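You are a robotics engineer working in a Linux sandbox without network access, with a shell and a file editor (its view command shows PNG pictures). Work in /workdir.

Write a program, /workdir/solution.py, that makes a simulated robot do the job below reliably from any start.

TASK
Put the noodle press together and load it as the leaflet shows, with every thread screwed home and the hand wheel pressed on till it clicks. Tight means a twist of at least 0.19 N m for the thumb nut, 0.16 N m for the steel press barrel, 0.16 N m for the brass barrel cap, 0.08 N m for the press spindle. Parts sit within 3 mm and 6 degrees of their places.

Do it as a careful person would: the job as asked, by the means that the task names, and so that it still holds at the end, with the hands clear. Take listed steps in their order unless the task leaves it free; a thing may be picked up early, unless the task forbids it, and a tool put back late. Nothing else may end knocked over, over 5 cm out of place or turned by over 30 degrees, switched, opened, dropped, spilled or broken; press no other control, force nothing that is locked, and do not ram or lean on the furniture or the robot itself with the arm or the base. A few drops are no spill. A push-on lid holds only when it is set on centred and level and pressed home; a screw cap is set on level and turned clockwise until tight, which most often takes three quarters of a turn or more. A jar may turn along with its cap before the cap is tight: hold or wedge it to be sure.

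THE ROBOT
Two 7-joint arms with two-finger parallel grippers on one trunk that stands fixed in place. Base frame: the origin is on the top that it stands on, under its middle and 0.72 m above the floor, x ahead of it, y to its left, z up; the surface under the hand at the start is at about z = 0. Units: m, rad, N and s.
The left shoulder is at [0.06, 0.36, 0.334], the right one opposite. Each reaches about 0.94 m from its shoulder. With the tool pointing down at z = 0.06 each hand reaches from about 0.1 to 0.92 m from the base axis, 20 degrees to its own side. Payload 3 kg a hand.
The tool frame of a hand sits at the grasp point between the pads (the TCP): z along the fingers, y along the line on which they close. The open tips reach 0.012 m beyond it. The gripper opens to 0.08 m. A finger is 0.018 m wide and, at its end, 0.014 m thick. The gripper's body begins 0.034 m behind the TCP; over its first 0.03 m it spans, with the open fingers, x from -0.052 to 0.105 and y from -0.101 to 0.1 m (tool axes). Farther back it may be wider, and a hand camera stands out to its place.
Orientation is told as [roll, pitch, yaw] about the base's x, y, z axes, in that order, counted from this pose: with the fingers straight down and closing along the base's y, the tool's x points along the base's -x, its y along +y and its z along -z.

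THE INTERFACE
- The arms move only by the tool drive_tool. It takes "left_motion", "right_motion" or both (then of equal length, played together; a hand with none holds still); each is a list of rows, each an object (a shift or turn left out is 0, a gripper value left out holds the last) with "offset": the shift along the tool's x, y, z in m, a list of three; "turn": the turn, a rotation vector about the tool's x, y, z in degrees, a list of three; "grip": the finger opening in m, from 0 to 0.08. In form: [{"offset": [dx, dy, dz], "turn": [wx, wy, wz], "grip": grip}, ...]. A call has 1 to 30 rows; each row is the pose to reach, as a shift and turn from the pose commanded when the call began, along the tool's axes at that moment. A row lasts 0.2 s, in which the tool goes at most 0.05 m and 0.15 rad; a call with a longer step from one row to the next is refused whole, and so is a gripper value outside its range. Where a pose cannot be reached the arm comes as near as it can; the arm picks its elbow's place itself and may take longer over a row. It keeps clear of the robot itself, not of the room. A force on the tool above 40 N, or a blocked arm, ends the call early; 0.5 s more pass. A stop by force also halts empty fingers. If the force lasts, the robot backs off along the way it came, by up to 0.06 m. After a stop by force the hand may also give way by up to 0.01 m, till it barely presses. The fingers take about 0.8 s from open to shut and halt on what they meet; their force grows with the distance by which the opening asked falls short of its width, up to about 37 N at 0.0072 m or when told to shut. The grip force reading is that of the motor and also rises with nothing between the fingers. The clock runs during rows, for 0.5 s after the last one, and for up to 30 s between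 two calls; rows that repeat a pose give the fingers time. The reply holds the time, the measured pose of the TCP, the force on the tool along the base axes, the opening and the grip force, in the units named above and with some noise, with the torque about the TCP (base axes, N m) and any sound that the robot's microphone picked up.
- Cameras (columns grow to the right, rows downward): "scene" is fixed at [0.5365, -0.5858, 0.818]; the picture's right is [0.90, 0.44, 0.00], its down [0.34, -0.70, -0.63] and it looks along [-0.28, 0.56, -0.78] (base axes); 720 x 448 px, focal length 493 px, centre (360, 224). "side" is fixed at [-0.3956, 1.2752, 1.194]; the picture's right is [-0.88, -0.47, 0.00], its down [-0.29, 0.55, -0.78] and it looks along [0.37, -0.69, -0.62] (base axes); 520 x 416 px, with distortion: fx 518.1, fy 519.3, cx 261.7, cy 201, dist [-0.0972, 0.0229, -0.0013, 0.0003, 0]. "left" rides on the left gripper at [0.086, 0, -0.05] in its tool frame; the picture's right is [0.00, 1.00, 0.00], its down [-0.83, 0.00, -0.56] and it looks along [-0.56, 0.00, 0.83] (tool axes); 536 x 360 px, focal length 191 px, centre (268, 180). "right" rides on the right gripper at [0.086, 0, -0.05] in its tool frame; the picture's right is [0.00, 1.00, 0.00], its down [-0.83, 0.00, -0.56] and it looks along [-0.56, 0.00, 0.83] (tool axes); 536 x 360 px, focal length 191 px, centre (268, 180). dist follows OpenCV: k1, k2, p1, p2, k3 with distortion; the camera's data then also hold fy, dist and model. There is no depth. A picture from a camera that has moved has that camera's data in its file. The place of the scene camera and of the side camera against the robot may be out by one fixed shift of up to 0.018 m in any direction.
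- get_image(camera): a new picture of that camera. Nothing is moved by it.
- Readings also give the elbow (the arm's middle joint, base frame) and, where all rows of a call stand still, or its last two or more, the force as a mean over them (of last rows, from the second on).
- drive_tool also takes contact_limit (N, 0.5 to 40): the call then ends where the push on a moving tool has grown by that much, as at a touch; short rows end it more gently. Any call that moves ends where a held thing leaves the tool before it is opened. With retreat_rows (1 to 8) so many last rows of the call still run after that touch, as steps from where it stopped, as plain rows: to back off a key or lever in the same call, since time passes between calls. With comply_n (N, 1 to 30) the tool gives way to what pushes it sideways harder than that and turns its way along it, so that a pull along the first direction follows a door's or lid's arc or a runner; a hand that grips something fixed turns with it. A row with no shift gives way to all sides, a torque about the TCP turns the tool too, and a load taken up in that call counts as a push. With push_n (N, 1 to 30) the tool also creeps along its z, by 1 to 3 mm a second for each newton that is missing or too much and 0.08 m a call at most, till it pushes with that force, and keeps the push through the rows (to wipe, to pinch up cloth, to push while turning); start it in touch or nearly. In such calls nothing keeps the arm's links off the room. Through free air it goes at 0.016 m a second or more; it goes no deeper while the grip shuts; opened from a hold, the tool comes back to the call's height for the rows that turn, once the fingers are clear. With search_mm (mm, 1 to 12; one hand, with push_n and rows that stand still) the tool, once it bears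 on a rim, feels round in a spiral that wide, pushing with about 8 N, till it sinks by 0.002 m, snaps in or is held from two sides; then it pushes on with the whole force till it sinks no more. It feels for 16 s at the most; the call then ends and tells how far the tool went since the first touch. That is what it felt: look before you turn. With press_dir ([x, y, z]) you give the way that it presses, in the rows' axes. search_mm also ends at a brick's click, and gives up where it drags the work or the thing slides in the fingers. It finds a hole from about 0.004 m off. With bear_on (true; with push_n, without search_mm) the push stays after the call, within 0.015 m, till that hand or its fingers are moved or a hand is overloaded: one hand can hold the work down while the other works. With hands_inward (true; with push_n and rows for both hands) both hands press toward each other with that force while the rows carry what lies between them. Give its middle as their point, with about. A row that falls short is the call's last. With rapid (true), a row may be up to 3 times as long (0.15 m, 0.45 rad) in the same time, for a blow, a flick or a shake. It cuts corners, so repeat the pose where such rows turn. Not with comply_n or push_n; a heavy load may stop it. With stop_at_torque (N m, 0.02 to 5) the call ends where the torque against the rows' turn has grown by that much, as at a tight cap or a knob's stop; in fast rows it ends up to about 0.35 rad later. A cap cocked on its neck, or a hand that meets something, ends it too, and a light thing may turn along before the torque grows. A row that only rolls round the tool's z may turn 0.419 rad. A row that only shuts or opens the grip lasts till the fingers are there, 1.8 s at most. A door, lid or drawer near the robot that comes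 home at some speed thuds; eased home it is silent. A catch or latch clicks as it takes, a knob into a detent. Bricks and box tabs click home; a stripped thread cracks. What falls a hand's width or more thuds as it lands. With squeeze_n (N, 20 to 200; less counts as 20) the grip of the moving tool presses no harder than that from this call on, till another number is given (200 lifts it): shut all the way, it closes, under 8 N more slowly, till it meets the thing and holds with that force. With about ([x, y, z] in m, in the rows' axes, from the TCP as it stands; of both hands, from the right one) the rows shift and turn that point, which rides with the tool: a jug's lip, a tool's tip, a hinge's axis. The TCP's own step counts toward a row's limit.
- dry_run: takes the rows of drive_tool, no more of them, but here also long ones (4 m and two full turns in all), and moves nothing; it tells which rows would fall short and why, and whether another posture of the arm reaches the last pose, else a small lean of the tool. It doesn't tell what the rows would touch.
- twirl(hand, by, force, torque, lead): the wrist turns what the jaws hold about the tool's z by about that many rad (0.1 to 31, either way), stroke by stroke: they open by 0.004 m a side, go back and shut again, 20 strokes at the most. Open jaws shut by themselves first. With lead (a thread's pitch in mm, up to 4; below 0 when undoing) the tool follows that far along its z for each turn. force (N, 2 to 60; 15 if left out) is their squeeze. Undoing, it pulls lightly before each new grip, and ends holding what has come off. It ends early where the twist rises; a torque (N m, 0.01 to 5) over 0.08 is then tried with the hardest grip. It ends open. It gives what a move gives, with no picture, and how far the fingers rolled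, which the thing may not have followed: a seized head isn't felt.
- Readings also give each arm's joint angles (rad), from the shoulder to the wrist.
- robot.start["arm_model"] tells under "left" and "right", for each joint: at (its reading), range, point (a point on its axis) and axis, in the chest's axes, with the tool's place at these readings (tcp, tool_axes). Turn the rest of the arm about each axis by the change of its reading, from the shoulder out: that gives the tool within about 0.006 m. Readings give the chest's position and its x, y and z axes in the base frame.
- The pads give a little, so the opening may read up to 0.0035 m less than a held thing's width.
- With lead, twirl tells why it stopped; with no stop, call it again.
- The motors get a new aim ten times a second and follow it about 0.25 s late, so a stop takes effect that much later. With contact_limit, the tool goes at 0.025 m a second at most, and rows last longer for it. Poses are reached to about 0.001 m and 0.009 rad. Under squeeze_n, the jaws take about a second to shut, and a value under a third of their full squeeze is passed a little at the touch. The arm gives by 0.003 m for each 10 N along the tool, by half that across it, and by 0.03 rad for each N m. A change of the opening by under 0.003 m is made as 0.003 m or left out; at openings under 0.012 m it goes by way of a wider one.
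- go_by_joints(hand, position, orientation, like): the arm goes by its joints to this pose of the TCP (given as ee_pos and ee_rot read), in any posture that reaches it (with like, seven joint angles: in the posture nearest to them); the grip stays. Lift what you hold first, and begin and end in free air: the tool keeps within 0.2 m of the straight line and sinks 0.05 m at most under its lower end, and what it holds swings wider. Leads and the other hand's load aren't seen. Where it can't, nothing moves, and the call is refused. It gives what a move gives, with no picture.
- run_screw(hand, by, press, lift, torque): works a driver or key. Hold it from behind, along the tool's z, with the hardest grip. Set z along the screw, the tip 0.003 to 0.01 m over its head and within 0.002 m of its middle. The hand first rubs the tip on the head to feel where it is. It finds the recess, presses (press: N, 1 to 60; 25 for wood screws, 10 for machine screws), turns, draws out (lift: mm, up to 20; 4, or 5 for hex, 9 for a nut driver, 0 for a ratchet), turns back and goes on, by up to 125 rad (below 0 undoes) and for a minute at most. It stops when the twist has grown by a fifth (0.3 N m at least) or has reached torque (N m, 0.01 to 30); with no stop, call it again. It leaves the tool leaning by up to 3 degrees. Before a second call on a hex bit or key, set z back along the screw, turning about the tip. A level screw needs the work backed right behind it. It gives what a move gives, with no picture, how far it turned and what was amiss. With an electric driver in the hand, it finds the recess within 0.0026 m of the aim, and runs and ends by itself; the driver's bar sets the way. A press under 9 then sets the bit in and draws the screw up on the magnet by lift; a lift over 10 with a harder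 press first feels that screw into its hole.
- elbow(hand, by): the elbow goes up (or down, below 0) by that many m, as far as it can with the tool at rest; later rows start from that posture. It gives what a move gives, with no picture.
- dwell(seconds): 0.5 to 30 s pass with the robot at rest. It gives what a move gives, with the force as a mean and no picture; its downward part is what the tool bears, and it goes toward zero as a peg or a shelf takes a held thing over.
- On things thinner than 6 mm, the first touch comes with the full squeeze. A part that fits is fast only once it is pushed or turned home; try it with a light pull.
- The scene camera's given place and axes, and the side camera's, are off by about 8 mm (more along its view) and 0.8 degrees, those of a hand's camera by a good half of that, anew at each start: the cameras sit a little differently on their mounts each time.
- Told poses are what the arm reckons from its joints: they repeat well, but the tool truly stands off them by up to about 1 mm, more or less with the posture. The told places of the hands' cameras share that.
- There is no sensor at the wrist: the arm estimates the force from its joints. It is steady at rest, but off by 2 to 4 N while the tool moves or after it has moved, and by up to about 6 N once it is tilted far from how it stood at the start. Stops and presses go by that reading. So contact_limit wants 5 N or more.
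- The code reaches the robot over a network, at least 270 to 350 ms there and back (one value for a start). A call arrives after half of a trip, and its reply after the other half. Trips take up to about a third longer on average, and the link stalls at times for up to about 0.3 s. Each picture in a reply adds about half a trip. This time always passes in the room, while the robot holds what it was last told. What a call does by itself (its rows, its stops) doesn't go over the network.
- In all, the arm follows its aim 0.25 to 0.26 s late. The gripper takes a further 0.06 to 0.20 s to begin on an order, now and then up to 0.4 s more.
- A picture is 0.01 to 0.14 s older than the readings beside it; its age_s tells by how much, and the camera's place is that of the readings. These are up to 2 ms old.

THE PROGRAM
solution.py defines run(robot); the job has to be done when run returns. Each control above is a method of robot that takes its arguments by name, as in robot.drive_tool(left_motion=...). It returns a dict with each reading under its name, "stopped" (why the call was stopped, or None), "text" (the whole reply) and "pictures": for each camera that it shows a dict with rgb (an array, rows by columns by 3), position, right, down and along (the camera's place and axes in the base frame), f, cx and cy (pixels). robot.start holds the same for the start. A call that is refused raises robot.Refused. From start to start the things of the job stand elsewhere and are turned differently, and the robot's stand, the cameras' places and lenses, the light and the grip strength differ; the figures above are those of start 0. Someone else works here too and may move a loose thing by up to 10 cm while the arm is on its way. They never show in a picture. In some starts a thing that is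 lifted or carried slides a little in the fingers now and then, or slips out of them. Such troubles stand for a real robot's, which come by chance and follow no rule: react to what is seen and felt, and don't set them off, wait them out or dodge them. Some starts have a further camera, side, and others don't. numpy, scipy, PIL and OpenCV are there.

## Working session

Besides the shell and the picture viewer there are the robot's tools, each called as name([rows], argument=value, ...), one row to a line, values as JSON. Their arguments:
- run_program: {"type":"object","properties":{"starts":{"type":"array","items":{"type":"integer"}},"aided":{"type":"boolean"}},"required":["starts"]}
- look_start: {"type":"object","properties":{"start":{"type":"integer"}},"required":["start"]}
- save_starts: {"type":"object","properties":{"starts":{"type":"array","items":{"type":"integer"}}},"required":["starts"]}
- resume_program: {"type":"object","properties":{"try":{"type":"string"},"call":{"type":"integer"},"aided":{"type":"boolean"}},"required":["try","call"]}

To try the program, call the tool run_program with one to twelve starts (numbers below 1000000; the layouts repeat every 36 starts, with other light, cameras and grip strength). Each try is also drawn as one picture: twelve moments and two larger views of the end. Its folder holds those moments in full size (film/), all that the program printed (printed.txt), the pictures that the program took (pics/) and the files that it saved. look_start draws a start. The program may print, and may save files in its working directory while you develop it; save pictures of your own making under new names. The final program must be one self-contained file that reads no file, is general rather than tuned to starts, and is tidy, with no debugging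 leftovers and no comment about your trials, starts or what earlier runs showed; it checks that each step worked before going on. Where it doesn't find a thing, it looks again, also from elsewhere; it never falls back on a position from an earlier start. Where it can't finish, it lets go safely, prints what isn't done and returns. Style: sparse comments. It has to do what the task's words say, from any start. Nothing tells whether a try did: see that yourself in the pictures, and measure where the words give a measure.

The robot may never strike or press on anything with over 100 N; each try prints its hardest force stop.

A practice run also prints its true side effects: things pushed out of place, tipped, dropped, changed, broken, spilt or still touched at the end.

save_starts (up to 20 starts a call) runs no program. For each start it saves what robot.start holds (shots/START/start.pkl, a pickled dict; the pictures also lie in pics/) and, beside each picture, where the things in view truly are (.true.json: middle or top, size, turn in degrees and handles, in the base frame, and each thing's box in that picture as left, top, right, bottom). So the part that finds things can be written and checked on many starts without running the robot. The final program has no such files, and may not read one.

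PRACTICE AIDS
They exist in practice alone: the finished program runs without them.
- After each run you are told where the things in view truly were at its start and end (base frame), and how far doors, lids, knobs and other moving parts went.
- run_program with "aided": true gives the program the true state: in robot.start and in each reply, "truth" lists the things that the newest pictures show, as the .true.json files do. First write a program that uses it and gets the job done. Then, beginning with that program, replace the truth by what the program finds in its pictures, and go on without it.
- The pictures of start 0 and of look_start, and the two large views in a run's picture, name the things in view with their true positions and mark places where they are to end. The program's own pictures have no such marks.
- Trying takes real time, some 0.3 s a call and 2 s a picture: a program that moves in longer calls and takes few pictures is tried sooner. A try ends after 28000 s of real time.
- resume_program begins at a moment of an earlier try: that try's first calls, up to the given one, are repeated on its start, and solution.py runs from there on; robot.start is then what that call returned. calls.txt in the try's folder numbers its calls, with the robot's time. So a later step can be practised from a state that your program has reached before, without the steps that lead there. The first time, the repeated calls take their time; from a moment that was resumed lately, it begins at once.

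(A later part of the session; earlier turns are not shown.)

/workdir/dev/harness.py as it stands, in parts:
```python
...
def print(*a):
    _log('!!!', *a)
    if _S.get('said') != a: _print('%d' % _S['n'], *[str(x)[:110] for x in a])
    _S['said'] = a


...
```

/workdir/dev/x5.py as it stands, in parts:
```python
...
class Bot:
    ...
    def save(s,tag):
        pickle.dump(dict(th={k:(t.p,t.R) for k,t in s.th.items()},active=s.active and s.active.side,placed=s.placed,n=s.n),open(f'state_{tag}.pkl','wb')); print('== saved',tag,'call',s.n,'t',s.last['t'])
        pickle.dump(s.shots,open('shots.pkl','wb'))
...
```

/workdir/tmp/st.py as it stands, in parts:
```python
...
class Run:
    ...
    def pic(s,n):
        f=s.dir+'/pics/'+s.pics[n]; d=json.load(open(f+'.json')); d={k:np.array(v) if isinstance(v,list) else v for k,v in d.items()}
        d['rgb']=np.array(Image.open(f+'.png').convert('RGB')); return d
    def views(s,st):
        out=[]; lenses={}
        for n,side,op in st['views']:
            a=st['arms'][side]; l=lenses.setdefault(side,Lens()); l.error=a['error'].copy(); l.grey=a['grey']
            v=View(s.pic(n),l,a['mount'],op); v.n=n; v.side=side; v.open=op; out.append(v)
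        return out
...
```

```bash
cd /workdir && cat dev/shapes.py dev/find.py
```

```text
SPAN = 0.068
SHAPES = {
    'base': [Block((83, 50.5), 0, 10), Lathe((34.3, 10), (38.2, 10), (38.2, 13.2), (34.3, 13.2)),
             *(Block((11.3, 11.3), 10, 30, at=(x, 0), hole=7.3) for x in (-68, 68))],
    'leaflet': [Ramp(210, 172, 243)],
    'rack': [Block((75, 24), 0, 5), *(Block((13.8, 13.8), 5, 22, at=(x, 0), hole=9.1) for x in (-50, 0, 50))],
    'dish': [Lathe((0, 0), (33, 0), (44, 16), (44, 22), (41, 22), (41, 16.3), (30.6, 4.3), (0, 4.3))],
    'leg': [Block((7, 7), 0, 63), Lathe((0, 63), (4, 63), (4, 85.5), (0, 85.5))],
    'bridge': [Lathe((18, 0), (32, 0), (32, 9), (25.5, 9), (25.5, 19.5), (22.7, 19.5), (22.7, 9), (18, 9)),
               *(Block((27, 13), 0, 9, at=(x, 0)) for x in (-56, 56)), *(Lathe((4.4, 9), at=(x, 0)) for x in (-68, 68))],
    'nut': [Lathe((4.1, 0), (8, 0), (8, 5), (13.15, 5), (13.15, 15), (4.1, 15))],
    'die': [Lathe((0, 0), (22, 0), (22, 7.5), (0, 7.5))],
    'ring': [Lathe((18.6, 0), (22, 0), (22, 7.5), (18.6, 7.5))],
    'barrel': [Lathe((18.5, 0), (29, 0), (29, 17.3), (22.6, 17.3), (22.6, 64), (19.9, 64), (18.5, 62.2), smooth=(0,))],
    'dough': [Lathe((0, 0), (15, 0), (16.8, 2.5), (16.8, 31.3), (14.7, 34), (0, 34), smooth=(1, 3))],
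    'piston': [Lathe((0, 0), (18, 0), (18, 11.2), (7.9, 11.2), (7.9, 21.8), (0, 21.8))],
    'cap': [Lathe((6.3, 0), (27, 0), (27, 15.6), (11.9, 15.6), (11.9, 26), (7.1, 26), (6.3, 24.4), smooth=(0,))],
    'spindle': [Lathe((0, 0), (5.7, 0), (5.7, 36.3), (12.1, 36.3), (12.1, 47.8), (3.6, 47.8), (3.6, 59), (0, 59), smooth=(2, 5))],
    'wheel': [Lathe((0, 0), (26.3, 0), (26.3, 14.5), (8.2, 17), (0, 17))],
}
# How well a thing's edges usually show, and its colour against the table: log red/green, green/blue and brightness.
LOOKS = {'base': (0.38, 0, 0.01, 0.05), 'leaflet': (0.45, 0.04, 0.05, 0.17), 'rack': (0.35, 0.22, 0.28, -0.35),
         'dish': (0.5, -0.31, 0.48, -0.31), 'leg': (0.35, 0, 0, 0), 'bridge': (0.45, -0.29, -0.22, -0.35),
         'nut': (0.55, 0.23, 0.69, -0.28), 'die': (0.66, 0.22, 0.69, -0.23), 'ring': (0.6, 0.82, 0.12, -0.55),
         'barrel': (0.4, 0, 0, -0.16), 'dough': (0.46, 0.035, 0.07, 0.4), 'piston': (0.46, 0.24, 0.32, -0.19),
         'cap': (0.53, 0.24, 0.77, -0.36), 'spindle': (0.27, 0, 0, -0.24), 'wheel': (0.5, 0.01, 0.19, -0.67)}
TURNS = {'leaflet': np.radians(np.arange(-10, 11)), 'base': np.arange(60) * np.pi / 60, 'rack': np.arange(60) * np.pi / 60,
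         'bridge': np.arange(48) * np.pi / 48}
# The tilts in degrees at which a part comes to rest, other than upright.
LIES = {'leg': (90,), 'nut': (90, 180), 'barrel': (98, 180), 'dough': (90,), 'piston': (90, 134, 180), 'cap': (90, 180),
        'spindle': (80, 97), 'wheel': (90, 180)}
# The greatest tilt at which a part is looked for: it is the same both ways up, or does not turn over.
STEEPEST = {'die': 90, 'ring': 90, 'dough': 90, 'dish': 36, 'bridge': 36}


def resting(name, point, tilt=0, yaw=0.0):
    """A thing that rests at some tilt with its middle over a point."""
    thing = Thing(name, [0, 0, 0], turn(2, yaw) @ turn(1, np.radians(tilt)))
    thing.p = point - np.r_[thing.middle[:2], thing.cloud()[:, 2].min()] if tilt else np.array(point, float)
    return thing


def features(view):
    spots, marks = cv2.SIFT_create(1200, contrastThreshold=0.025).detectAndCompute(view.rgb.mean(2).astype(np.uint8), None)
    if len(spots) < 2:
        return np.zeros((2, 2)), np.zeros((2, 128))
    return np.array([spot.pt for spot in spots]) - 0.25, np.sqrt(marks / marks.sum(1, keepdims=True))


def meeting(a, b, here, there):
    """By how many pixels the rays of two views miss each other, and how far from the nearer camera that is."""
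    first, second, base = a.rays(here), b.rays(there), b.eye - a.eye
    normal = np.cross(first, second)
    square = (normal ** 2).sum(1) + 1e-9
    depths = [(np.cross(base, ray) * normal).sum(1) / square for ray in (second, first)]
    return a.f * (normal @ base) / np.sqrt(square) / np.hypot(*depths), np.minimum(*depths)


def calibrate(views, lenses):
    """Finds how the cameras sit, from the spots that several views share."""
    pairs = []
    for (a, (here, first)), (b, (there, second)) in combinations([(view, features(view)) for view in views], 2):
        unlike = 1 - first @ second.T
        best, two = unlike.argmin(1), np.sort(unlike, 1)[:, :2]
        keep = (unlike.argmin(0)[best] == np.arange(len(best))) & (two[:, 0] < 0.65 * two[:, 1])
        here, there = here[keep], there[best[keep]]
        miss, depth = meeting(a, b, here, there)
        keep = (abs(miss) < 20) & (depth > 0.12) & (np.linalg.norm(here - there, axis=1) > 3)
        pairs.append((a, b, here[keep], there[keep]))

    def misses(errors):
        for lens, error in zip(lenses, errors.reshape(-1, 6)):
            lens.error = error * LENS_SPREAD
        return np.concatenate([meeting(*pair)[0] for pair in pairs])

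    errors = np.zeros(6 * len(lenses))
    for scale in (8, 4, 2, 1, 0.6, 0.6):
        miss, step = misses(errors), 0 * errors
        slope = np.stack([misses(errors + 1e-3 * e) - miss for e in np.eye(len(errors))], 1) / 1e-3
        for _ in range(5):
            weighted = slope.T / (scale ** 2 + (miss + slope @ step) ** 2)
            step = -np.linalg.solve(weighted @ slope + np.eye(len(errors)), weighted @ miss + errors)
        errors += step
    misses(errors)


class Chart:
    """What several views show of a part of the table, on a grid."""
    CELL, SLICE, BORDER = 0.002, 0.0037, 110

    def __init__(self, views, low, high):
        self.views, self.low = views, np.array(low[:2], float)
        self.shape = tuple(int(n) for n in (np.array(high[:2]) - self.low) / self.CELL)
        self.fields = {}
        self.weights = [view.sharpness(0.01) for view in views]

    def flat(self, view, image, z):
        """A view's image as it would lie on the level plane at some height."""
        plane = np.array([[0, self.CELL, self.low[0]], [self.CELL, 0, self.low[1]], [0, 0, z]]) - np.outer(view.eye, [0, 0, 1])
        camera = np.array([[view.f, 0, view.centre[0]], [0, view.f, view.centre[1]], [0, 0, 1]])
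        return cv2.warpPerspective(image, camera @ view.axes.T @ plane, self.shape[::-1],
                                   flags=cv2.INTER_LINEAR | cv2.WARP_INVERSE_MAP)

    def field(self, level):
        """The edges that the views agree on at one height: cosine and sine of their doubled angles, in 127ths."""
        if level not in self.fields:
            total, weights = np.zeros(self.shape, np.complex64), np.full(self.shape, 0.3, np.float32)
            for view, weight in zip(self.views, self.weights):
                soft, weight, clear = (self.flat(view, x, level * self.SLICE) for x in (view.soft, weight, cv2.magnitude(*cv2.split(view.grain))))
                gy, gx = (cv2.Sobel(soft, cv2.CV_32F, *order) for order in ((1, 0), (0, 1)))
                way = cv2.transform(gx * gx - gy * gy, np.ones((1, 3))) + 2j * cv2.transform(gx * gy, np.ones((1, 3)))
                total += way * (weight * clear / (abs(way) + 1e-6))
                weights += weight
            self.fields[level] = [np.pad((127 * cv2.GaussianBlur(x / weights, (0, 0), 0.6)).round().astype(np.int8), self.BORDER)
                                  for x in (total.real, total.imag)]
        return self.fields[level]

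    def votes(self, thing, turns, stride):
        """How well a thing fits at each place of the grid, and at which of some turns."""
        points, tangents = [], []
        for a in np.arange(6) * np.pi / 3:
            p, t = thing.visible(thing.p + [0.12 * np.cos(a), 0.12 * np.sin(a), 0.3])
            keep = (abs(t[:, 2]) < 0.8) & (p[:, 2] < (0.03 if thing.name == 'leaflet' else 0.07))
            points.append(p[keep] - thing.p * [1, 1, 0]), tangents.append(t[keep])
        picked = np.random.default_rng(0).permutation(sum(map(len, points)))[:140]
        points, tangents = np.vstack(points)[picked], np.vstack(tangents)[picked]
        best = which = np.full(np.zeros(self.shape)[::stride, ::stride].shape, -127.0 * len(points), np.float32)
        for angle in turns:
            cells = np.round(points @ turn(2, angle).T / [self.CELL, self.CELL, self.SLICE]).astype(int)
            double = (2 * (np.arctan2(tangents[:, 1], tangents[:, 0]) + angle) + np.pi).astype(np.float32)
            score = np.zeros_like(best)
            for (i, j, level), *factors in zip(cells + [self.BORDER, self.BORDER, 0], np.cos(double), np.sin(double)):
                for field, factor in zip(self.field(level), factors):
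                    score += np.multiply(field[i:i + self.shape[0]:stride, j:j + self.shape[1]:stride], factor, dtype=np.float32)
            which, best = np.where(score > best, angle, which), np.maximum(score, best)
        return best / (127 * len(points)), which

    def candidates(self, thing):
        """Likely poses of a thing that rests like this one, the best first."""
        turns = TURNS.get(thing.name, np.linspace(0, 2 * np.pi, int(1 + 36 * np.sin(thing.tilt) ** 0.5), endpoint=False))
        stride = 2 if thing.name in TURNS else 1
        score, angle = self.votes(thing, turns, stride)
        window = np.ones((15, 101) if thing.name == 'leaflet' else (12 // stride + 1,) * 2, np.uint8)
        peaks = np.argwhere((score == cv2.dilate(score, window)) & (score > 0.06))
        for i, j in sorted(peaks, key=lambda peak: -score[tuple(peak)]):
            p = np.r_[self.low + self.CELL * stride * np.array([i, j]), thing.p[2]]
            yield Thing(thing.name, p, turn(2, angle[i, j]) @ thing.R)

    def find(self, name, known, tilts=(0,), count=1, near=None, least=0.5):
        """The things of a kind that show best, apart from known ones; those far from a given point count for less."""
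        def far(thing):
            return 0 if near is None else max(np.linalg.norm(thing.p - near) - 0.45, 0)

        found = []
        for tilt in tilts:
            model, rough = resting(name, np.zeros(3), tilt), []
            fresh = (x for x in self.candidates(model) if far(x) < 0.2 and not any(other.covers(x) for other in known))
            for thing in islice(fresh, 60 if model.lying else 10):
                views = self.views if name == 'leaflet' else facing(thing, self.views, 5)
                others = nearby(thing, known)
                if name == 'leaflet':
                    slides = np.arange(-0.25, 0.25, 0.002)[:, None] * thing.R[:, 1]
                    thing.p += slides[agreement(thing, views, (), slides, 100).argmax()]
                if views:
                    rough.append((likeness(thing, views, others) - 2 * far(thing), thing, views, others))
            for _, thing, views, others in sorted(rough, key=lambda x: -x[0])[:count + (11 if model.lying else 5)]:
                search(thing, views, 0.009 if model.lying else 0.004, np.arange(-4, 5) * 0.06 if model.lying else (0,), others)
                thing.score = likeness(thing, views, others) * thing.room(others) - 2 * far(thing)
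                found.append(thing)
        return distinct(found, least)[:count]

    def askew(self, name, known):
        """The poses that show best of a part that lies at any tilt on or against known things."""
        rough = []
        for tilt, floor in product(range(0, STEEPEST.get(name, 180) + 1, 18), (0, 0.008, 0.016, 0.024)):
            fresh = ((x, nearby(x, known)) for x in islice(self.candidates(resting(name, floor * UP, tilt)), 40))
            for thing, others in islice(((x, others) for x, others in fresh if propped(x, others, 0.008)), 8):
                views = facing(thing, self.views, 4)
                if views and thing.room(others) > 0.5:
                    rough.append((likeness(thing, views, others), thing, views, others))
        for _, thing, views, others in sorted(rough, key=lambda x: -x[0])[:30]:
            settle(thing, views, others)
            thing.score *= 0.9 * thing.room(others) * propped(thing, others, 0.003)
            yield thing

    def clutter(self, known):
        """Blocks round whatever else stands on the table: the space through which no view shows bare table."""
        plain = [cv2.erode(view.plain(), np.ones((2, 2))) * (weight > 0) for view, weight in zip(self.views, self.weights)]
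        standing, blocks = np.ones(self.shape, np.uint8), []
        for thing in known:
            outline = cv2.convexHull(((thing.cloud()[:, 1::-1] - self.low[::-1]) / self.CELL).astype(np.int32))
            cv2.polylines(cv2.fillConvexPoly(standing, outline, 0), [outline], True, 0, 13)
        for levels, top in (((0.005, 0.012), 0.035), ((0.022, 0.032, 0.042), 0.1)):
            for z in levels:
                standing &= sum(self.flat(view, mask, z) for view, mask in zip(self.views, plain)) < 0.9
            standing = cv2.morphologyEx(standing, cv2.MORPH_OPEN, np.ones((3, 3), np.uint8))
            for i, j in np.ndindex(*(n // 30 + 1 for n in self.shape)):
                cells = np.argwhere(standing[30 * i:30 * i + 30, 30 * j:30 * j + 30]) + [30 * i, 30 * j]
                if len(cells):
                    blocks.append(prism(np.c_[self.low + self.CELL * cells, np.full(len(cells), top)]))
        return blocks


def facing(thing, views, count):
    """The nearest views that have a thing's middle in sight."""
    middle = thing.middle[None]
    views = [view for view in views if view.shows(middle, 12)[0] and not view.fingers[0].hides(middle, view.eye)[0]]
    return sorted(views, key=lambda view: np.linalg.norm(view.eye - middle))[:count]


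def distinct(things, least):
    """The things that score well enough, the best first and one to a place."""
    out = []
    for thing in sorted(things, key=lambda x: -x.score):
        if thing.score > least and not any(other.covers(thing) for other in out):
            out.append(thing)
    return out


def nearby(thing, things):
    """Those of some things that may touch or hide a thing."""
    return [x for x in things if x is not thing and np.linalg.norm((x.middle - thing.middle)[:2]) < 0.125 + x.middle[2] * (1 + (x.name == 'leaflet'))]


def propped(thing, others, gap):
    return bool(others) and clearance([b for other in others for b in other.blocks()], thing.cloud(), 0) < gap


def settle(thing, views, others):
    """Fits a thing that is free to shift and tip, and scores it."""
    thing.free = np.diag([0.003, 0.003, 0.003, 0.1, 0.1, 0.1])
    adjust([thing], views, others, (4, 3, 2, 1.5, 1.5))
    thing.score = likeness(thing, views, others)


def likeness(thing, views, others=()):
    """How well edges and colour match a thing at its pose: about 1 where it is, under a half where it is not."""
    colours = np.vstack([thing.colours(view, others) for view in views])
    if len(colours) < 5:
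        return 0.0
    usual, *tint = LOOKS[thing.name]
    red, green, blue = np.median(colours, 0)
    spread = 0.3 * np.abs(tint) + [0.07, 0.1, 0.8 if thing.p[2] > 0.03 else 0.35]
    off = ([red - green, green - blue, (red + green + blue) / 3] - np.array(tint)) / spread
    return agreement(thing, views, others)[0] / usual * np.exp(-0.15 * (off ** 2).sum())


def racked(rack, views):
    """Legs for the sockets of the rack, those that show best first."""
    legs = [Thing('leg', rack.at([x, 0, 0.005]), rack.R) for x in (-0.05, 0, 0.05)]
    for leg in legs:
        leg.score = min(agreement(leg, facing(leg, views, 6), [rack])[0] / 0.23, 1)
    return sorted(legs, key=lambda leg: -leg.score)


def perched(like, heights, views, others):
    """The best pose near that of a thing, for one that may be tipped and rest on others at about one of some heights."""
    views, guesses = facing(like, views, 4), []
    shifts = np.vstack([grid(*np.eye(3)[:2], 0.036, 0.002) + z * UP for z in (-0.003, 0, 0.003)])
    tips = [np.eye(3)] + [lean(turn(2, way)[0], angle) for angle in (0.15, 0.3, 0.45) for way in np.arange(8) * np.pi / 4]
    spins = np.arange(-3, 4) * 0.08 if like.name == 'bridge' else (0,)
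    for z, tip, spin in product(heights, tips[:9] if len(spins) > 1 else tips, spins):
        thing = Thing(like.name, like.p + z * UP, tip @ turn(2, spin) @ like.R)
        scores = agreement(thing, views, others, shifts, 60)
        thing.p, thing.score = thing.p + shifts[scores.argmax()], scores.max()
        guesses.append(thing)
    guesses = sorted(guesses, key=lambda x: -x.score)[:10] if views else []
    for thing in guesses:
        settle(thing, views, others)
    return sorted(guesses, key=lambda x: -x.score)[:1]
```

```bash
cd /workdir && cat tmp/st.py; cat dev/harness.py; cat tmp/c1.py; grep -n "STRESS\|DROPPED\|RESULT\|!!!\|hunted" runs/028_start39/log.txt | cut -c1-170
```

```text
exec(open('/workdir/tmp/dv.py').read())
TN={v:k for k,v in NAMES.items()}
class Run:
    def __init__(s,name):
        s.dir='runs/'+name; s.S=pickle.load(open(s.dir+'/states.pkl','rb'))
        s.pics=sorted([f[:-4] for f in os.listdir(s.dir+'/pics') if f.endswith('.png') and not f.startswith('000')],key=lambda f:int(f.split('_')[0]))
    def pic(s,n):
        f=s.dir+'/pics/'+s.pics[n]; d=json.load(open(f+'.json')); d={k:np.array(v) if isinstance(v,list) else v for k,v in d.items()}
        d['rgb']=np.array(Image.open(f+'.png').convert('RGB')); return d
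    def views(s,st):
        out=[]; lenses={}
        for n,side,op in st['views']:
            a=st['arms'][side]; l=lenses.setdefault(side,Lens()); l.error=a['error'].copy(); l.grey=a['grey']
            v=View(s.pic(n),l,a['mount'],op); v.n=n; v.side=side; v.open=op; out.append(v)
        return out
    def things(s,st): return [Thing(*t) for t in st['things']]
    def true(s,st,name,near):
        c=[x for x in st['seen'] if x['name']==TN[name]]
        return min(c,key=lambda x:np.linalg.norm(np.array(x['centre'])-near)) if c else None


# ---- dev harness (not part of the final program)
import pickle as _pk, sys as _sys, time as _tm, traceback as _tb
np.set_printoptions(precision=1, suppress=True, linewidth=220)
_LOG = open('log.txt', 'w')
_S = dict(n=0, truth={}, job=None, part=None, states=[])
_NAMES = {'leg': 'press leg', 'dish': 'green catch dish', 'bridge': 'blue press bridge', 'die': 'pierced brass die', 'ring': 'red seal ring',
          'dough': 'rice dough plug', 'piston': 'wooden piston', 'nut': 'thumb nut', 'barrel': 'steel press barrel', 'cap': 'brass barrel cap',
          'spindle': 'press spindle', 'wheel': 'black hand wheel', 'rack': 'leg rack'}


def _log(*a):
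    j = _S['job']
    _LOG.write('%4d %6.1f ' % (_S['n'], j.last['t'] if j else 0) + ' '.join(str(x) for x in a) + '\n'); _LOG.flush()


def _desc(t):
    s = '%s p%s yaw %.1f tilt %.1f' % (t.name, t.p * 1000, np.degrees(t.yaw), np.degrees(np.arccos(np.clip(t.axis[2], -1, 1))))
    c = [x for x in _S.get('seen', []) if x['name'] == _NAMES.get(t.name)]
    if c:
        x = min(c, key=lambda x: np.linalg.norm(np.array(x['centre']) - t.middle))
        s += ' TRUE c%s foot %.0f yaw %s tilt %s' % (np.array(x['centre']) * 1000, x['foot_top_z'][0] * 1000, x['yaw'], x.get('tilt'))
    return s


class _Spy:
    def __init__(s, r): s.r, s.start, s.Refused = r, r.start, r.Refused

    def __getattr__(s, name):
        def f(**k):
            _S['n'] += 1
            try:
                out = getattr(s.r, name)(**k)
            except s.Refused as e:
                _log(name, 'REFUSED', e); raise
            if out.get('truth'): _S['seen'] = out['truth']['things'] if isinstance(out['truth'], dict) else out['truth']
            if name == 'get_image':
                _S['pic'] = _S.get('pic', -1) + 1
            elif name == 'dry_run':
                if 'every row is in reach' not in out['text']: _log('  dry', out['text'][:260].replace('\n', ' '))
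            else:
                h = k.get('hand') or ('left' if 'left_motion' in k else 'right')
                who = [x.name for x in _tb.extract_stack()[:-1] if x.name not in ('call', 'play', 'drive', 'line', 'move', 'lower', '<genexpr>', '_newline', '_newdrive', 'f')][-1]
                extra = ' '.join(x for x in out['text'].split('\n') if x.startswith(('heard', 'stopped', 'note')) or 'short' in x or 'rolled' in x)
                _log('  ', who, h[0], np.array(out[h + '_ee_pos']) * 1000, np.round(np.degrees(out[h + '_ee_rot'])), 'F', np.array(out[h + '_wrist_force']), 'open %.1f %.0fN' % (out[h + '_opening'] * 1000, out[h + '_gripper_force']),
                     'q', np.array(out[h + '_joint angles']) if who in ('travel', 'park') else '', {a: b for a, b in k.items() if 'motion' not in a and a != 'hand'} or '', extra[:300] or out['stopped'] or '')
            return out
        return f


def _wrap(cls, name, before=None, after=None):
    old = getattr(cls, name)

    def new(self, *a, **k):
        if before: before(self, *a, **k)
        r = old(self, *a, **k)
        if after: after(self, r, *a, **k)
        return r
    setattr(cls, name, new)


def _state(j, tag, views=()):
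    _S['states'].append(dict(tag=tag, n=_S['n'], things=[(t.name, t.p.copy(), t.R.copy()) for t in j.things], seen=_S.get('seen'),
                             views=[(v.n, v.side, v.open) for v in views], room=j.room if tag == 'explore' else None,
                             arms={a.side: dict(error=a.lens.error.copy(), grey=a.lens.grey, mount=a.mount, shift=a.shift, skew=a.skew, hold=a.hold, held=a.held and a.held.name) for a in j.arms}))
    if len(_S['states']) % 5 == 0: _pk.dump(_S['states'], open('states.pkl', 'wb'))


def _tag(j, v, arm):
    v.n, v.side, v.open = _S['pic'], arm.side, arm.opening


_wrap(Bench, 'look', after=_tag)
_wrap(Bench, 'explore', after=lambda j, r: (_state(j, 'explore'), [_log('found', _desc(t), '%.2f' % getattr(t, 'score', 0)) for t in j.things], _log('lens', [a.lens.error * 1000 for a in j.arms])))
_wrap(Bench, 'tune', after=lambda j, r, arm: _log('tuned', arm.side, arm.lens.error * 1000, _desc(j.named('base'))))
_wrap(Bench, 'refit', before=lambda j, t, views, *a, **k: _state(j, 'refit ' + t.name, views), after=lambda j, r, t, views, *a, **k: _log('refit %.2f' % r, _desc(t), 'views', [v.n for v in views]))
_wrap(Job, 'hunt', before=lambda j, t: _log('HUNT', _desc(t)), after=lambda j, r, t: _log('hunted', _desc(t)))
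_wrap(Job, 'feel', before=lambda j, arm, view: (_state(j, 'feel', [view]), _S.update(h=arm.hold)),
      after=lambda j, r, arm, view: _log('feel %.2f' % r, 'moved', (arm.hold[0] - _S['h'][0]) * 1000, Rotation.from_matrix(arm.hold[1] @ _S['h'][1].T).as_rotvec(degrees=True), _desc(arm.held), 'view', view.n))
_wrap(Job, 'take', before=lambda j, t, **k: _log('TAKE', _desc(t), k), after=lambda j, r, t, **k: _log('took with', j.active.side, 'goal', _desc(j.goal)[:70], 'hold', j.active.hold[0] * 1000) if j.active.held else _log('take: replan'))
_wrap(Job, 'deliver', before=lambda j, arm: _log('DELIVER', arm.side))
_wrap(Job, 'seek', before=lambda j, t, views, *a: _state(j, 'seek ' + t.name, [v for v in views if hasattr(v, 'n')]), after=lambda j, r, t, views, *a: _log('seek', [(_desc(x)[:60], '%.2f' % x.score) for x in r]))
_wrap(Job, 'fasten', before=lambda j, t: _log('FASTEN', _desc(t), np.array(j.offset(t)) * 1000))
_wrap(Job, 'build', before=lambda j, *a: _log('=== BUILD', a, 'cpu %.0f' % _tm.process_time()))
_line = Arm.line


def _newline(a, p=None, R=None, *x, **k):
    r = _line(a, p, R, *x, **k)
    if p is not None: _LOG.write('                 miss %s %.1f mrad\n' % ((a.p - p) * 1000, 0 if R is None else angle_between(a.R, R) * 1000))
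    return r


Arm.line = _newline
_drive = Arm.drive


def _newdrive(a, poses, *x, **k):
    r = _drive(a, poses, *x, **k)
    if not r and not a.bot.last['stopped']:
        i = min(range(len(poses)), key=lambda i: np.linalg.norm(poses[i][0] - a.p) + 0.1 * angle_between(poses[i][1], a.R))
        _log('drive fell short: nearest row', i, 'of', len(poses), (a.p - poses[i][0]) * 1000, '%.0f mrad' % (1000 * angle_between(poses[i][1], a.R)), a.bot.last['text'][:200].replace('\n', ' '))
    return r


Arm.drive = _newdrive
_print = print


def print(*a):
    _log('!!!', *a)
    if _S.get('said') != a: _print('%d' % _S['n'], *[str(x)[:110] for x in a])
    _S['said'] = a


_init = Bench.__init__


def _newinit(self, robot):
    _init(self, robot); _S['job'] = self


Bench.__init__ = _newinit
_run = run


def run(robot):
    try:
        _run(_Spy(robot))
    except Exception:
        _log(_tb.format_exc()); _print(_tb.format_exc()[-600:])
    _pk.dump(_S['states'], open('states.pkl', 'wb'))
    import resource
    _print('t %.0f cpu %.0f rss %d' % (_S['job'].last['t'], _tm.process_time(), resource.getrusage(0).ru_maxrss / 1000))
exec(open('/workdir/tmp/st.py').read())
np.set_printoptions(precision=1,suppress=True,linewidth=200)
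for run,n,p,yaws in (('027_start42',346,(385,0,43.6),(30,-1,-31)),('027_start70',289,(312,83,38),(-60,-120))):
    r=Run(run); st=[s for s in r.S if s['n']<=n][-1]
    p=np.array(p)/1000
    for t in r.things(st):
        if np.linalg.norm(t.middle-p)<0.3:
            print(t.name,t.p*1000,'yaw',np.degrees(t.yaw).round(),[ (clearance(t.blocks(),(p+hand_balls(0.06)[:,:3]@down(np.radians(y)).T)[None],hand_balls(0.06)[:,3])*1000).round(1)[0] for y in yaws])
    print()
104: 121  205.6 === STRESS dish cpu 45
114: 129  219.0 !!! dish it was not where it had been
138: 156  262.7 hunted dish p[155.4  70.5   0. ] yaw 0.0 tilt 0.0 TRUE c[157.  71.  11.] foot 0 yaw -95.0 tilt 0
160: 175  291.5 DROPPED dish p[213.   58.2   0. ] yaw 0.0 tilt 0.3 TRUE c[179.  14.  11.] foot 0 yaw -118.0 tilt 0
185: 203  336.6 hunted dish p[177.8  13.7   0. ] yaw 0.0 tilt 0.0 TRUE c[179.  14.  11.] foot 0 yaw -118.0 tilt 0
203: 216  356.6 === RESULT dish(1)
228: 232  378.1 === STRESS leg cpu 56
252: 253  407.7 DROPPED leg p[406.1 179.5   0. ] yaw 72.9 tilt 0.1 TRUE c[418. 260.  48.] foot 5 yaw -106.0 tilt 0
274: 277  451.2 hunted leg p[462.5 202.5   7. ] yaw 87.2 tilt 90.0 TRUE c[466. 246.   7.] foot 0 yaw 83.0 tilt 90
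281: 282  470.3 !!! leg the left arm was held up on its way
288: 287  478.3 !!! leg the left arm was held up on its way
295: 292  486.3 !!! leg the left arm was held up on its way
302: 297  494.5 !!! leg the left arm was held up on its way
309: 302  502.6 !!! leg the left arm was held up on its way
310: 302  502.6 === RESULT leg FAILED(5)
314: 306  510.2 !!! dish(1) leg FAILED(5)
315: 306  510.2 !!! 
```

View /workdir/runs/028_start39/film.png

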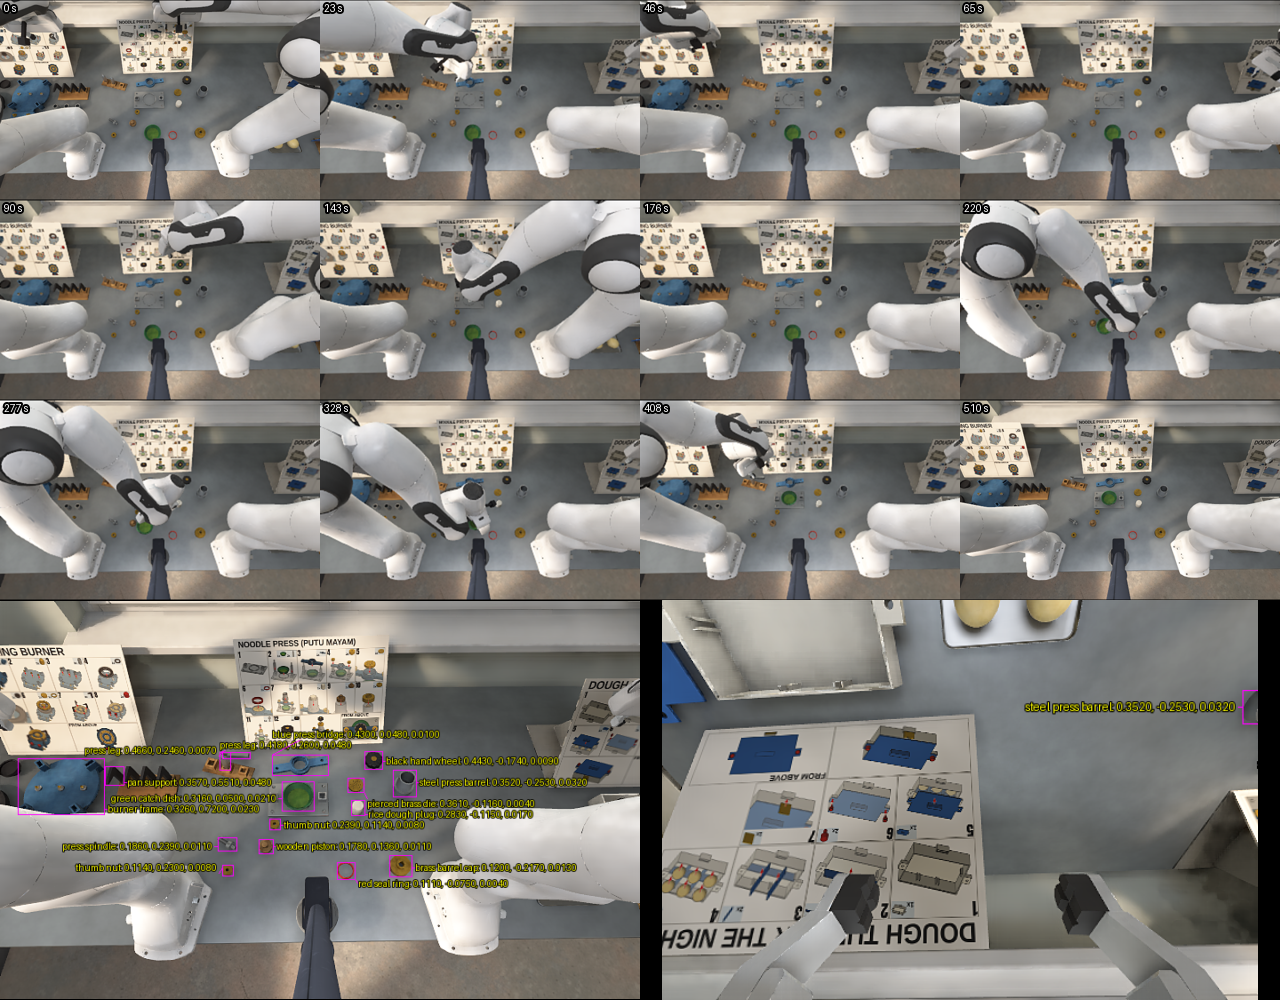

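```bash
cd /workdir && awk '$1>=279 && $1<=283' runs/028_start39/log.txt | cut -c1-330; grep "found" runs/028_start39/log.txt | cut -c1-150; cat > tmp/c2.py <<'E'
exec(open('/workdir/tmp/st.py').read())
np.set_printoptions(precision=1,suppress=True,linewidth=200)
r=Run('028_start39'); st=[s for s in r.S if s['n']<=281][-1]
for x in st['seen']: print(x['name'], x['centre'], x.get('size'), x.get('yaw'))
ex=[s for s in r.S if s['tag']=='explore'][0]
print(len(ex['room']))
vs=r.views(st)
print([v.n for v in vs])
im=np.hstack([r.pic(v.n)['rgb'] for v in vs[:2]])
Image.fromarray(im).save('tmp/a.png')
E
OMP_NUM_THREADS=1 python3 tmp/c2.py
```

```text
 279  451.2    travel l [457.8 268.2 153.5] [-9. 29. 60.] F [-1.3  1.1 -0.6] open 79.5 0N q [ 0.  -0.   0.1  2.6  0.8  0.8  0.5]  
 280  465.5    travel l [466.1 260.  179.6] [ 0. 41. 88.] F [-2.6 -0.8  0.3] open 79.5 0N q [-0.  -0.   0.   2.6  1.   0.9  0.8]  
 281  467.4    travel l [467.  261.6 104.9] [ 0. 40. 87.] F [-0.8 -1.3  2.9] open 79.5 0N q [0.  0.2 0.  2.6 1.1 0.8 0.6]  stopped in row 4 (left hand): the force on the tool passed its limit at 68 N (the readings are from after the stop); the commanded pose is now the measured one
 282  468.9    travel l [465.9 259.7 142. ] [-1. 40. 87.] F [ 1.2 -2.7  0. ] open 79.5 0N q [0.  0.1 0.  2.6 1.1 0.8 0.7]  
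 282  470.3 !!! leg the left arm was held up on its way
 282  470.3 TAKE leg p[462.5 202.5   7. ] yaw 87.2 tilt 90.0 TRUE c[466. 246.   7.] foot 0 yaw 83.0 tilt 90 {}
  76  104.6 found base p[314.2  50.3   0. ] yaw 90.2 tilt 0.0 0.93
  76  104.6 found leaflet p[ 347. -890.    0.] yaw 0.2 tilt 0.0 1.05
  76  104.6 found leaflet p[475.2 718.9   0. ] yaw 0.2 tilt 0.0 1.01
  76  104.6 found leaflet p[500.9   2.6   0. ] yaw 1.7 tilt 0.0 0.80
  76  104.6 found rack p[417.8 259.    0. ] yaw 73.6 tilt 0.0 0.89
  76  104.6 found bridge p[427.8  48.3   0. ] yaw 101.0 tilt 0.0 TRUE c[430.  48.  10.] foot 0 yaw -79.0 tilt 0 0.96
  76  104.6 found dish p[120.1  29.4   0. ] yaw 0.0 tilt 0.0 TRUE c[121.  30.  11.] foot 0 yaw -94.0 tilt 0 0.96
  76  104.6 found ring p[109.3 -75.1   0. ] yaw 0.0 tilt 0.0 TRUE c[111. -75.   4.] foot 0 yaw -162.0 tilt 0 0.69
  76  104.6 found cap p[ 119.4 -216.7    0. ] yaw 0.0 tilt 0.0 TRUE c[ 120. -217.   13.] foot 0 yaw -112.0 tilt 0 0.76
  76  104.6 found die p[ 360.1 -115.6    0. ] yaw 0.0 tilt 0.0 TRUE c[ 361. -116.    4.] foot 0 yaw -52.0 tilt 0 0.88
  76  104.6 found nut p[112.1 229.5   0. ] yaw 0.0 tilt 0.0 TRUE c[114. 230.   8.] foot 0 yaw -38.0 tilt 0 0.97
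  76  104.6 found nut p[237.7 114.3   0. ] yaw 0.0 tilt 0.0 TRUE c[239. 114.   8.] foot 0 yaw -141.0 tilt 0 0.95
  76  104.6 found wheel p[ 442.5 -174.1    0. ] yaw 0.0 tilt 0.0 TRUE c[ 443. -174.    9.] foot 0 yaw 70.0 tilt 0 0.85
  76  104.6 found piston p[176.1 135.7   0. ] yaw 0.0 tilt 0.0 TRUE c[178. 136.  11.] foot 0 yaw 147.0 tilt 0 0.93
  76  104.6 found dough p[ 281.7 -115.4    0. ] yaw 0.0 tilt 0.0 TRUE c[ 283. -115.   17.] foot 0 yaw 54.0 tilt 0 0.94
  76  104.6 found barrel p[ 352.4 -253.     0. ] yaw 0.0 tilt 0.0 TRUE c[ 352. -253.   32.] foot 0 yaw -32.0 tilt 0 0.79
  76  104.6 found spindle p[199.1 263.3   5.6] yaw -121.5 tilt 80.0 TRUE c[186. 239.  11.] foot -10 yaw 115.0 tilt 80 1.09
  76  104.6 found leg p[431.9 307.    5. ] yaw 73.6 tilt 0.0 TRUE c[434. 307.  48.] foot 5 yaw -106.0 tilt 0 0.95
  76  104.6 found leg p[417.8 259.    5. ] yaw 73.6 tilt 0.0 TRUE c[420. 259.  48.] foot 5 yaw -106.0 tilt 0 0.92
press leg [0.466, 0.246, 0.007] [0.014, 0.014, 0.086] 83.0
press leg [0.418, 0.26, 0.048] [0.014, 0.014, 0.086] -106.0
green catch dish [0.316, 0.05, 0.021] [0.088, 0.088, 0.022] -72.0
blue press bridge [0.43, 0.048, 0.01] [0.166, 0.064, 0.02] -79.0
pierced brass die [0.361, -0.116, 0.004] [0.044, 0.044, 0.008] -52.0
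red seal ring [0.111, -0.075, 0.004] [0.044, 0.044, 0.008] -162.0
rice dough plug [0.283, -0.115, 0.017] [0.034, 0.034, 0.034] 54.0
wooden piston [0.178, 0.136, 0.011] [0.036, 0.036, 0.022] 147.0
thumb nut [0.114, 0.23, 0.008] [0.027, 0.027, 0.015] -38.0
thumb nut [0.239, 0.114, 0.008] [0.027, 0.027, 0.015] -141.0
steel press barrel [0.352, -0.253, 0.032] [0.058, 0.058, 0.064] -32.0
brass barrel cap [0.12, -0.217, 0.013] [0.054, 0.054, 0.026] -112.0
press spindle [0.186, 0.239, 0.011] [0.025, 0.025, 0.059] 115.0
black hand wheel [0.443, -0.174, 0.009] [0.054, 0.054, 0.017] 70.0
leg rack [0.418, 0.26, 0.011] [0.15, 0.048, 0.022] -106.0
pan support [0.357, 0.419, 0.048] [0.056, 0.008, 0.08] 0.0
93
[62, 63, 60, 61]
```

View /workdir/tmp/a.png

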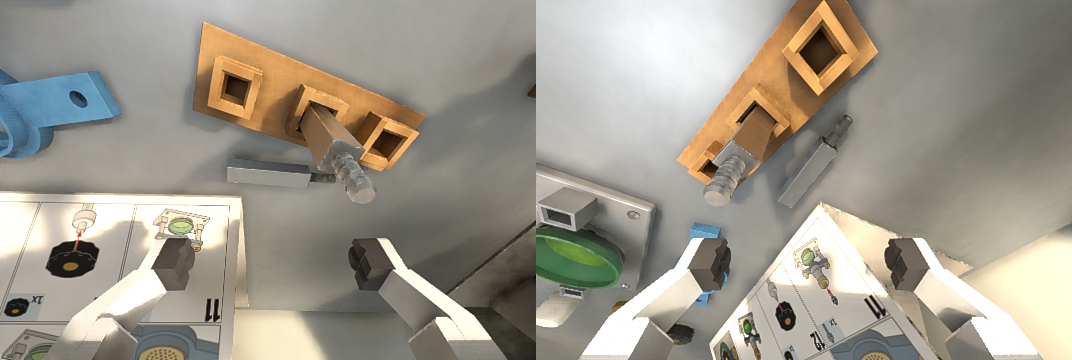

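```bash
cd /workdir && cat dev/vision.py | sed -n 1,215p
```

```text
class Solid:
    @cached_property
    def bulk(self):
        points = np.random.default_rng(0).uniform(self.low, self.high, (600, 3))
        return points[self.inside(points)]


class Lathe(Solid):
    """A turned solid from its outline of (radius, height) in mm; a single pair is only a drawn circle."""

    def __init__(self, *outline, at=(0, 0), smooth=()):
        self.outline, self.at = np.array(outline, float) / 1000, np.r_[at, 0] / 1000
        radius, height = self.outline.T
        self.low = self.at + [-radius.max(), -radius.max(), height.min()]
        self.high = self.at + [radius.max(), radius.max(), height.max()]
        self.section = np.zeros((int(np.ptp(height) / 2e-4) + 3, int(radius.max() / 2e-4) + 3), np.uint8)
        cv2.fillPoly(self.section, [np.round((self.outline - [0, height.min()]) / 2e-4 + [0, 1]).astype(np.int32)], 1)
        self.section = cv2.erode(self.section, np.ones((3, 3), np.uint8)) > 0
        points, tangents = [], []
        for i, (r, z) in enumerate(self.outline):
            if r > 0 and i not in smooth:
                a = np.linspace(0, 2 * np.pi, 4 * int(3 + r / 0.0019), endpoint=False)
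                points.append(np.c_[r * np.cos(a), r * np.sin(a), 0 * a + z] + self.at)
                tangents.append(np.c_[-np.sin(a), np.cos(a), 0 * a])
        self.creases = np.vstack(points), np.vstack(tangents)
        a = np.arange(16) * np.pi / 8
        self.skin = self.at + np.array([[r * np.cos(b), r * np.sin(b), z] for b in a
                                        for r, z in (self.outline + np.roll(self.outline, 1, 0)) / 2])

    def inside(self, points):
        row = np.round((points[..., 2] - self.low[2]) / 2e-4 + 1).astype(int)
        column = np.round(np.hypot(points[..., 0] - self.at[0], points[..., 1] - self.at[1]) / 2e-4).astype(int)
        return self.section[row.clip(0, len(self.section) - 1), column.clip(0, self.section.shape[1] - 1)]

    def edges(self, eye):
        out, eye = [self.creases], eye - self.at
        for (r0, z0), (r1, z1) in zip(self.outline, self.outline[1:]):
            if z1 - z0 > 0.0025 and r0 > 0:
                cosine = (r0 + (r1 - r0) / (z1 - z0) * (eye[2] - z0)) / max(np.hypot(eye[0], eye[1]), 1e-6)
                for a in np.arctan2(eye[1], eye[0]) + np.arccos(cosine) * np.array([-1, 1]) if abs(cosine) < 1 else ():
                    out.append(stroke(self.at + [r0 * np.cos(a), r0 * np.sin(a), z0],
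                                      self.at + [r1 * np.cos(a), r1 * np.sin(a), z1]))
        return [np.vstack(x) for x in zip(*out)]


class Block(Solid):
    """A box in mm from its half widths and heights, with a square hole of some half width from above."""

    def __init__(self, half, bottom, top, at=(0, 0), hole=0.0):
        self.at, self.hole = np.r_[at, 0] / 1000, hole / 1000
        self.low = self.at + np.r_[-half[0], -half[1], bottom] / 1000
        self.high = self.at + np.r_[half[0], half[1], top] / 1000
        lines = []
        for size in [half] + [(hole, hole)] * bool(hole):
            corners = np.array([[1, 1, 0], [-1, 1, 0], [-1, -1, 0], [1, -1, 0]]) * np.r_[size, 0] / 1000 + self.at
            for a, b in zip(corners, np.roll(corners, 1, 0)):
                lines.append(stroke(a + self.high[2] * UP, b + self.high[2] * UP))
                if size is half:
                    lines.append(stroke(a + self.low[2] * UP, b + self.low[2] * UP))
                    lines.append(stroke(a + self.low[2] * UP, a + self.high[2] * UP))
        self.creases = [np.vstack(x) for x in zip(*lines)]
        self.skin = 0.8 * self.creases[0][::4] * [1, 1, 0] + 0.2 * self.at + self.high[2] * UP

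    def inside(self, points):
        within = ((points > self.low + 2e-4) & (points < self.high - 2e-4)).all(-1)
        return within & (abs(points - self.at)[..., :2].max(-1) > self.hole + 2e-4) if self.hole else within

    def edges(self, eye):
        return self.creases


class Ramp(Solid):
    """A sheet in mm that rises along x from its front edge."""

    def __init__(self, half, depth, top):
        self.low, self.high = np.array([0, -half, 0]) / 1000, np.array([depth, half, top]) / 1000
        corners = np.array([[0, -half, 0], [0, half, 0], [depth, half, top], [depth, -half, top]]) / 1000
        self.creases = [np.vstack(x) for x in zip(*map(stroke, corners, np.roll(corners, 1, 0)))]
        self.skin = 0.98 * self.creases[0][::8] + 0.02 * corners.mean(0)

    def inside(self, points):
        return points[..., 2] < points[..., 0] * self.high[2] / self.high[0] - 5e-4

    def edges(self, eye):
        return self.creases


def stroke(a, b):
    count = int(np.linalg.norm(b - a) / 0.00243) + 1
    return a + (b - a) * (np.arange(count)[:, None] + 0.5) / count, np.tile(unit(b - a), (count, 1))


class Thing:
    """A shape at a pose; `free` holds the shifts and turns that a fit may give it, each as large as is likely."""

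    def __init__(self, name, p, R=np.eye(3), shape=None):
        self.name, self.shape = name, shape or SHAPES[name]
        self.p, self.R, self.sure = np.array(p, float), np.array(R, float), True
        self.free = ON_TABLE if name in ANGULAR or self.lying else ON_TABLE[:2]

    yaw = property(lambda self: np.arctan2(self.R[1, 0], self.R[0, 0]))
    axis = property(lambda self: self.R[:, 2])
    tilt = property(lambda self: np.arccos(np.clip(self.R[2, 2], -1, 1)))
    lying = property(lambda self: abs(self.R[2, 2]) < 0.85)
    middle = property(lambda self: self.at((self.shape[0].low + self.shape[0].high) / 2))

    def at(self, local):
        return self.p + np.asarray(local, float) @ self.R.T

    def cloud(self):
        return self.at(np.vstack([solid.creases[0] for solid in self.shape]))

    def blocks(self):
        if self.name == 'leaflet':
            slope = unit(self.R @ np.cross(self.shape[0].high * [1, 0, 1], [0, 1, 0]))
            stand = np.vstack([self.cloud(), self.at([[0.235, -0.21, 0], [0.235, 0.21, 0]])])
            return [prism(stand, self.yaw, np.r_[slope, slope @ self.p]) + [0, 0, 0, 0.006]]
        return [prism(self.at(solid.creases[0]), self.yaw) for solid in self.shape]

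    def covers(self, other):
        return np.linalg.norm(self.middle - other.middle) < 0.3 and clearance(self.blocks(), other.middle[None], 0) < 0.002

    def contains(self, points):
        points = (points - self.p) @ self.R
        return np.any([((points > solid.low) & (points < solid.high)).all(1) & solid.inside(points) for solid in self.shape], 0)

    def room(self, others):
        """1 where there is room for the thing, and less the more of it lies in others or in the table."""
        bulk = self.at(np.vstack([solid.bulk for solid in self.shape]))
        return min(1.1 - 2 * np.mean(np.any([bulk[:, 2] < 0] + [other.contains(bulk) for other in others], 0)), 1)

    def moved(self, twist):
        self.p = self.p + twist[:3]
        self.R = Rotation.from_rotvec(twist[3:]).as_matrix() @ self.R

    def hides(self, points, eye):
        points, eye = (points - self.p) @ self.R, (eye - self.p) @ self.R
        length = np.linalg.norm(eye - points, axis=1)
        rays = (eye - points) / length[:, None] + 1e-12
        hidden = np.zeros(len(points), bool)
        for solid in self.shape:
            a, b = (solid.low - points) / rays, (solid.high - points) / rays
            enter, leave = np.minimum(a, b).max(1).clip(3e-4), np.minimum(np.maximum(a, b).min(1), length)
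            hit = np.flatnonzero((leave > enter) & ~hidden)
            steps = np.linspace(enter[hit], leave[hit], 40, axis=1)
            hidden[hit] = solid.inside(points[hit, None] + steps[..., None] * rays[hit, None]).any(1)
        return hidden

    def visible(self, eye, others=(), framed=None):
        edges = [solid.edges((eye - self.p) @ self.R) for solid in self.shape]
        points, tangents = (np.vstack(x) for x in zip(*edges))
        points, tangents = self.at(points), tangents @ self.R.T
        keep = framed(points) if framed else np.ones(len(points), bool)
        for thing in (self, *others):
            keep[keep] = ~thing.hides(points[keep], eye)
        return points[keep], tangents[keep]

    def colours(self, view, others=()):
        """The logarithms of the colours that a view shows on the thing, against those of the table."""
        points = self.at(np.vstack([solid.skin for solid in self.shape]))
        points = points[view.shows(points)]
        for thing in (self, *view.fingers, *others):
            points = points[~thing.hides(points, view.eye)]
        pixels = np.round(view.project(points)).astype(int)
        return np.log((view.rgb[pixels[:, 1], pixels[:, 0]] + 10.0) / (view.lens.grey + 10))

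    def outline(self, view, others=()):
        """Points on the edges that a view can see, with the edges' normals in the picture."""
        points, tangents = self.visible(view.eye, (*view.fingers, *others), view.shows)
        along = view.project(points + 1e-4 * tangents) - view.project(points)
        length = np.linalg.norm(along, axis=1)
        keep = length > 0.3e-4 * view.f / np.linalg.norm(points - view.eye, axis=1)
        return points[keep], (along[:, ::-1] * [-1, 1])[keep] / length[keep, None]


class Lens:
    """How a camera truly sits against its told place: a shift and a turn along the picture's axes."""

    def __init__(self):
        self.error, self.grey, self.tuned = np.zeros(6), np.ones(3), False


class View:
    def __init__(self, picture, lens, mount=None, opening=0.08):
        self.rgb, self.lens = picture['rgb'], lens
        self.f, self.centre = picture['f'], np.array([picture['cx'], picture['cy']]) - 0.5
        self.told = np.array(picture['position'])
        self.told_axes = picture_axes(picture)
        self.fingers = ()
        if mount is not None:
            self.R = self.told_axes @ mount[1].T
            self.p = self.told - self.R @ mount[0]
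            self.fingers = (Thing('fingers', self.p, self.R, finger_shape(opening * 1000)),)
        self.soft = cv2.GaussianBlur(np.sqrt(self.rgb.astype(np.float32) + 12), (0, 0), 0.7)
        gx, gy = (cv2.Sobel(self.soft, cv2.CV_32F, *order, scale=1 / 8) for order in ((1, 0), (0, 1)))
        power = (gx * gx + gy * gy).sum(2)
        self.noise = max(float(np.sqrt(np.percentile(power, 30))), 0.015)
        scale = cv2.dilate(power, np.ones((3, 3), np.uint8)) + (3 * self.noise + 0.03) ** 2
        grain = np.dstack([(gx * gx - gy * gy).sum(2) / scale, 2 * (gx * gy).sum(2) / scale])
        self.grain = cv2.GaussianBlur(grain, (0, 0), 0.5)

    eye = property(lambda self: self.told + self.told_axes @ self.lens.error[:3])
    axes = property(lambda self: self.told_axes @ Rotation.from_rotvec(self.lens.error[3:]).as_matrix())

    def project(self, points):
        local = (points - self.eye) @ self.axes
        return self.centre + self.f * local[..., :2] / local[..., 2:].clip(1e-3)

    def shows(self, points, border=4):
        pixels = self.project(points)
        return ((pixels > border) & (pixels < np.array(self.rgb.shape[1::-1]) - 1 - border)).all(-1)

    def rays(self, pixels):
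```

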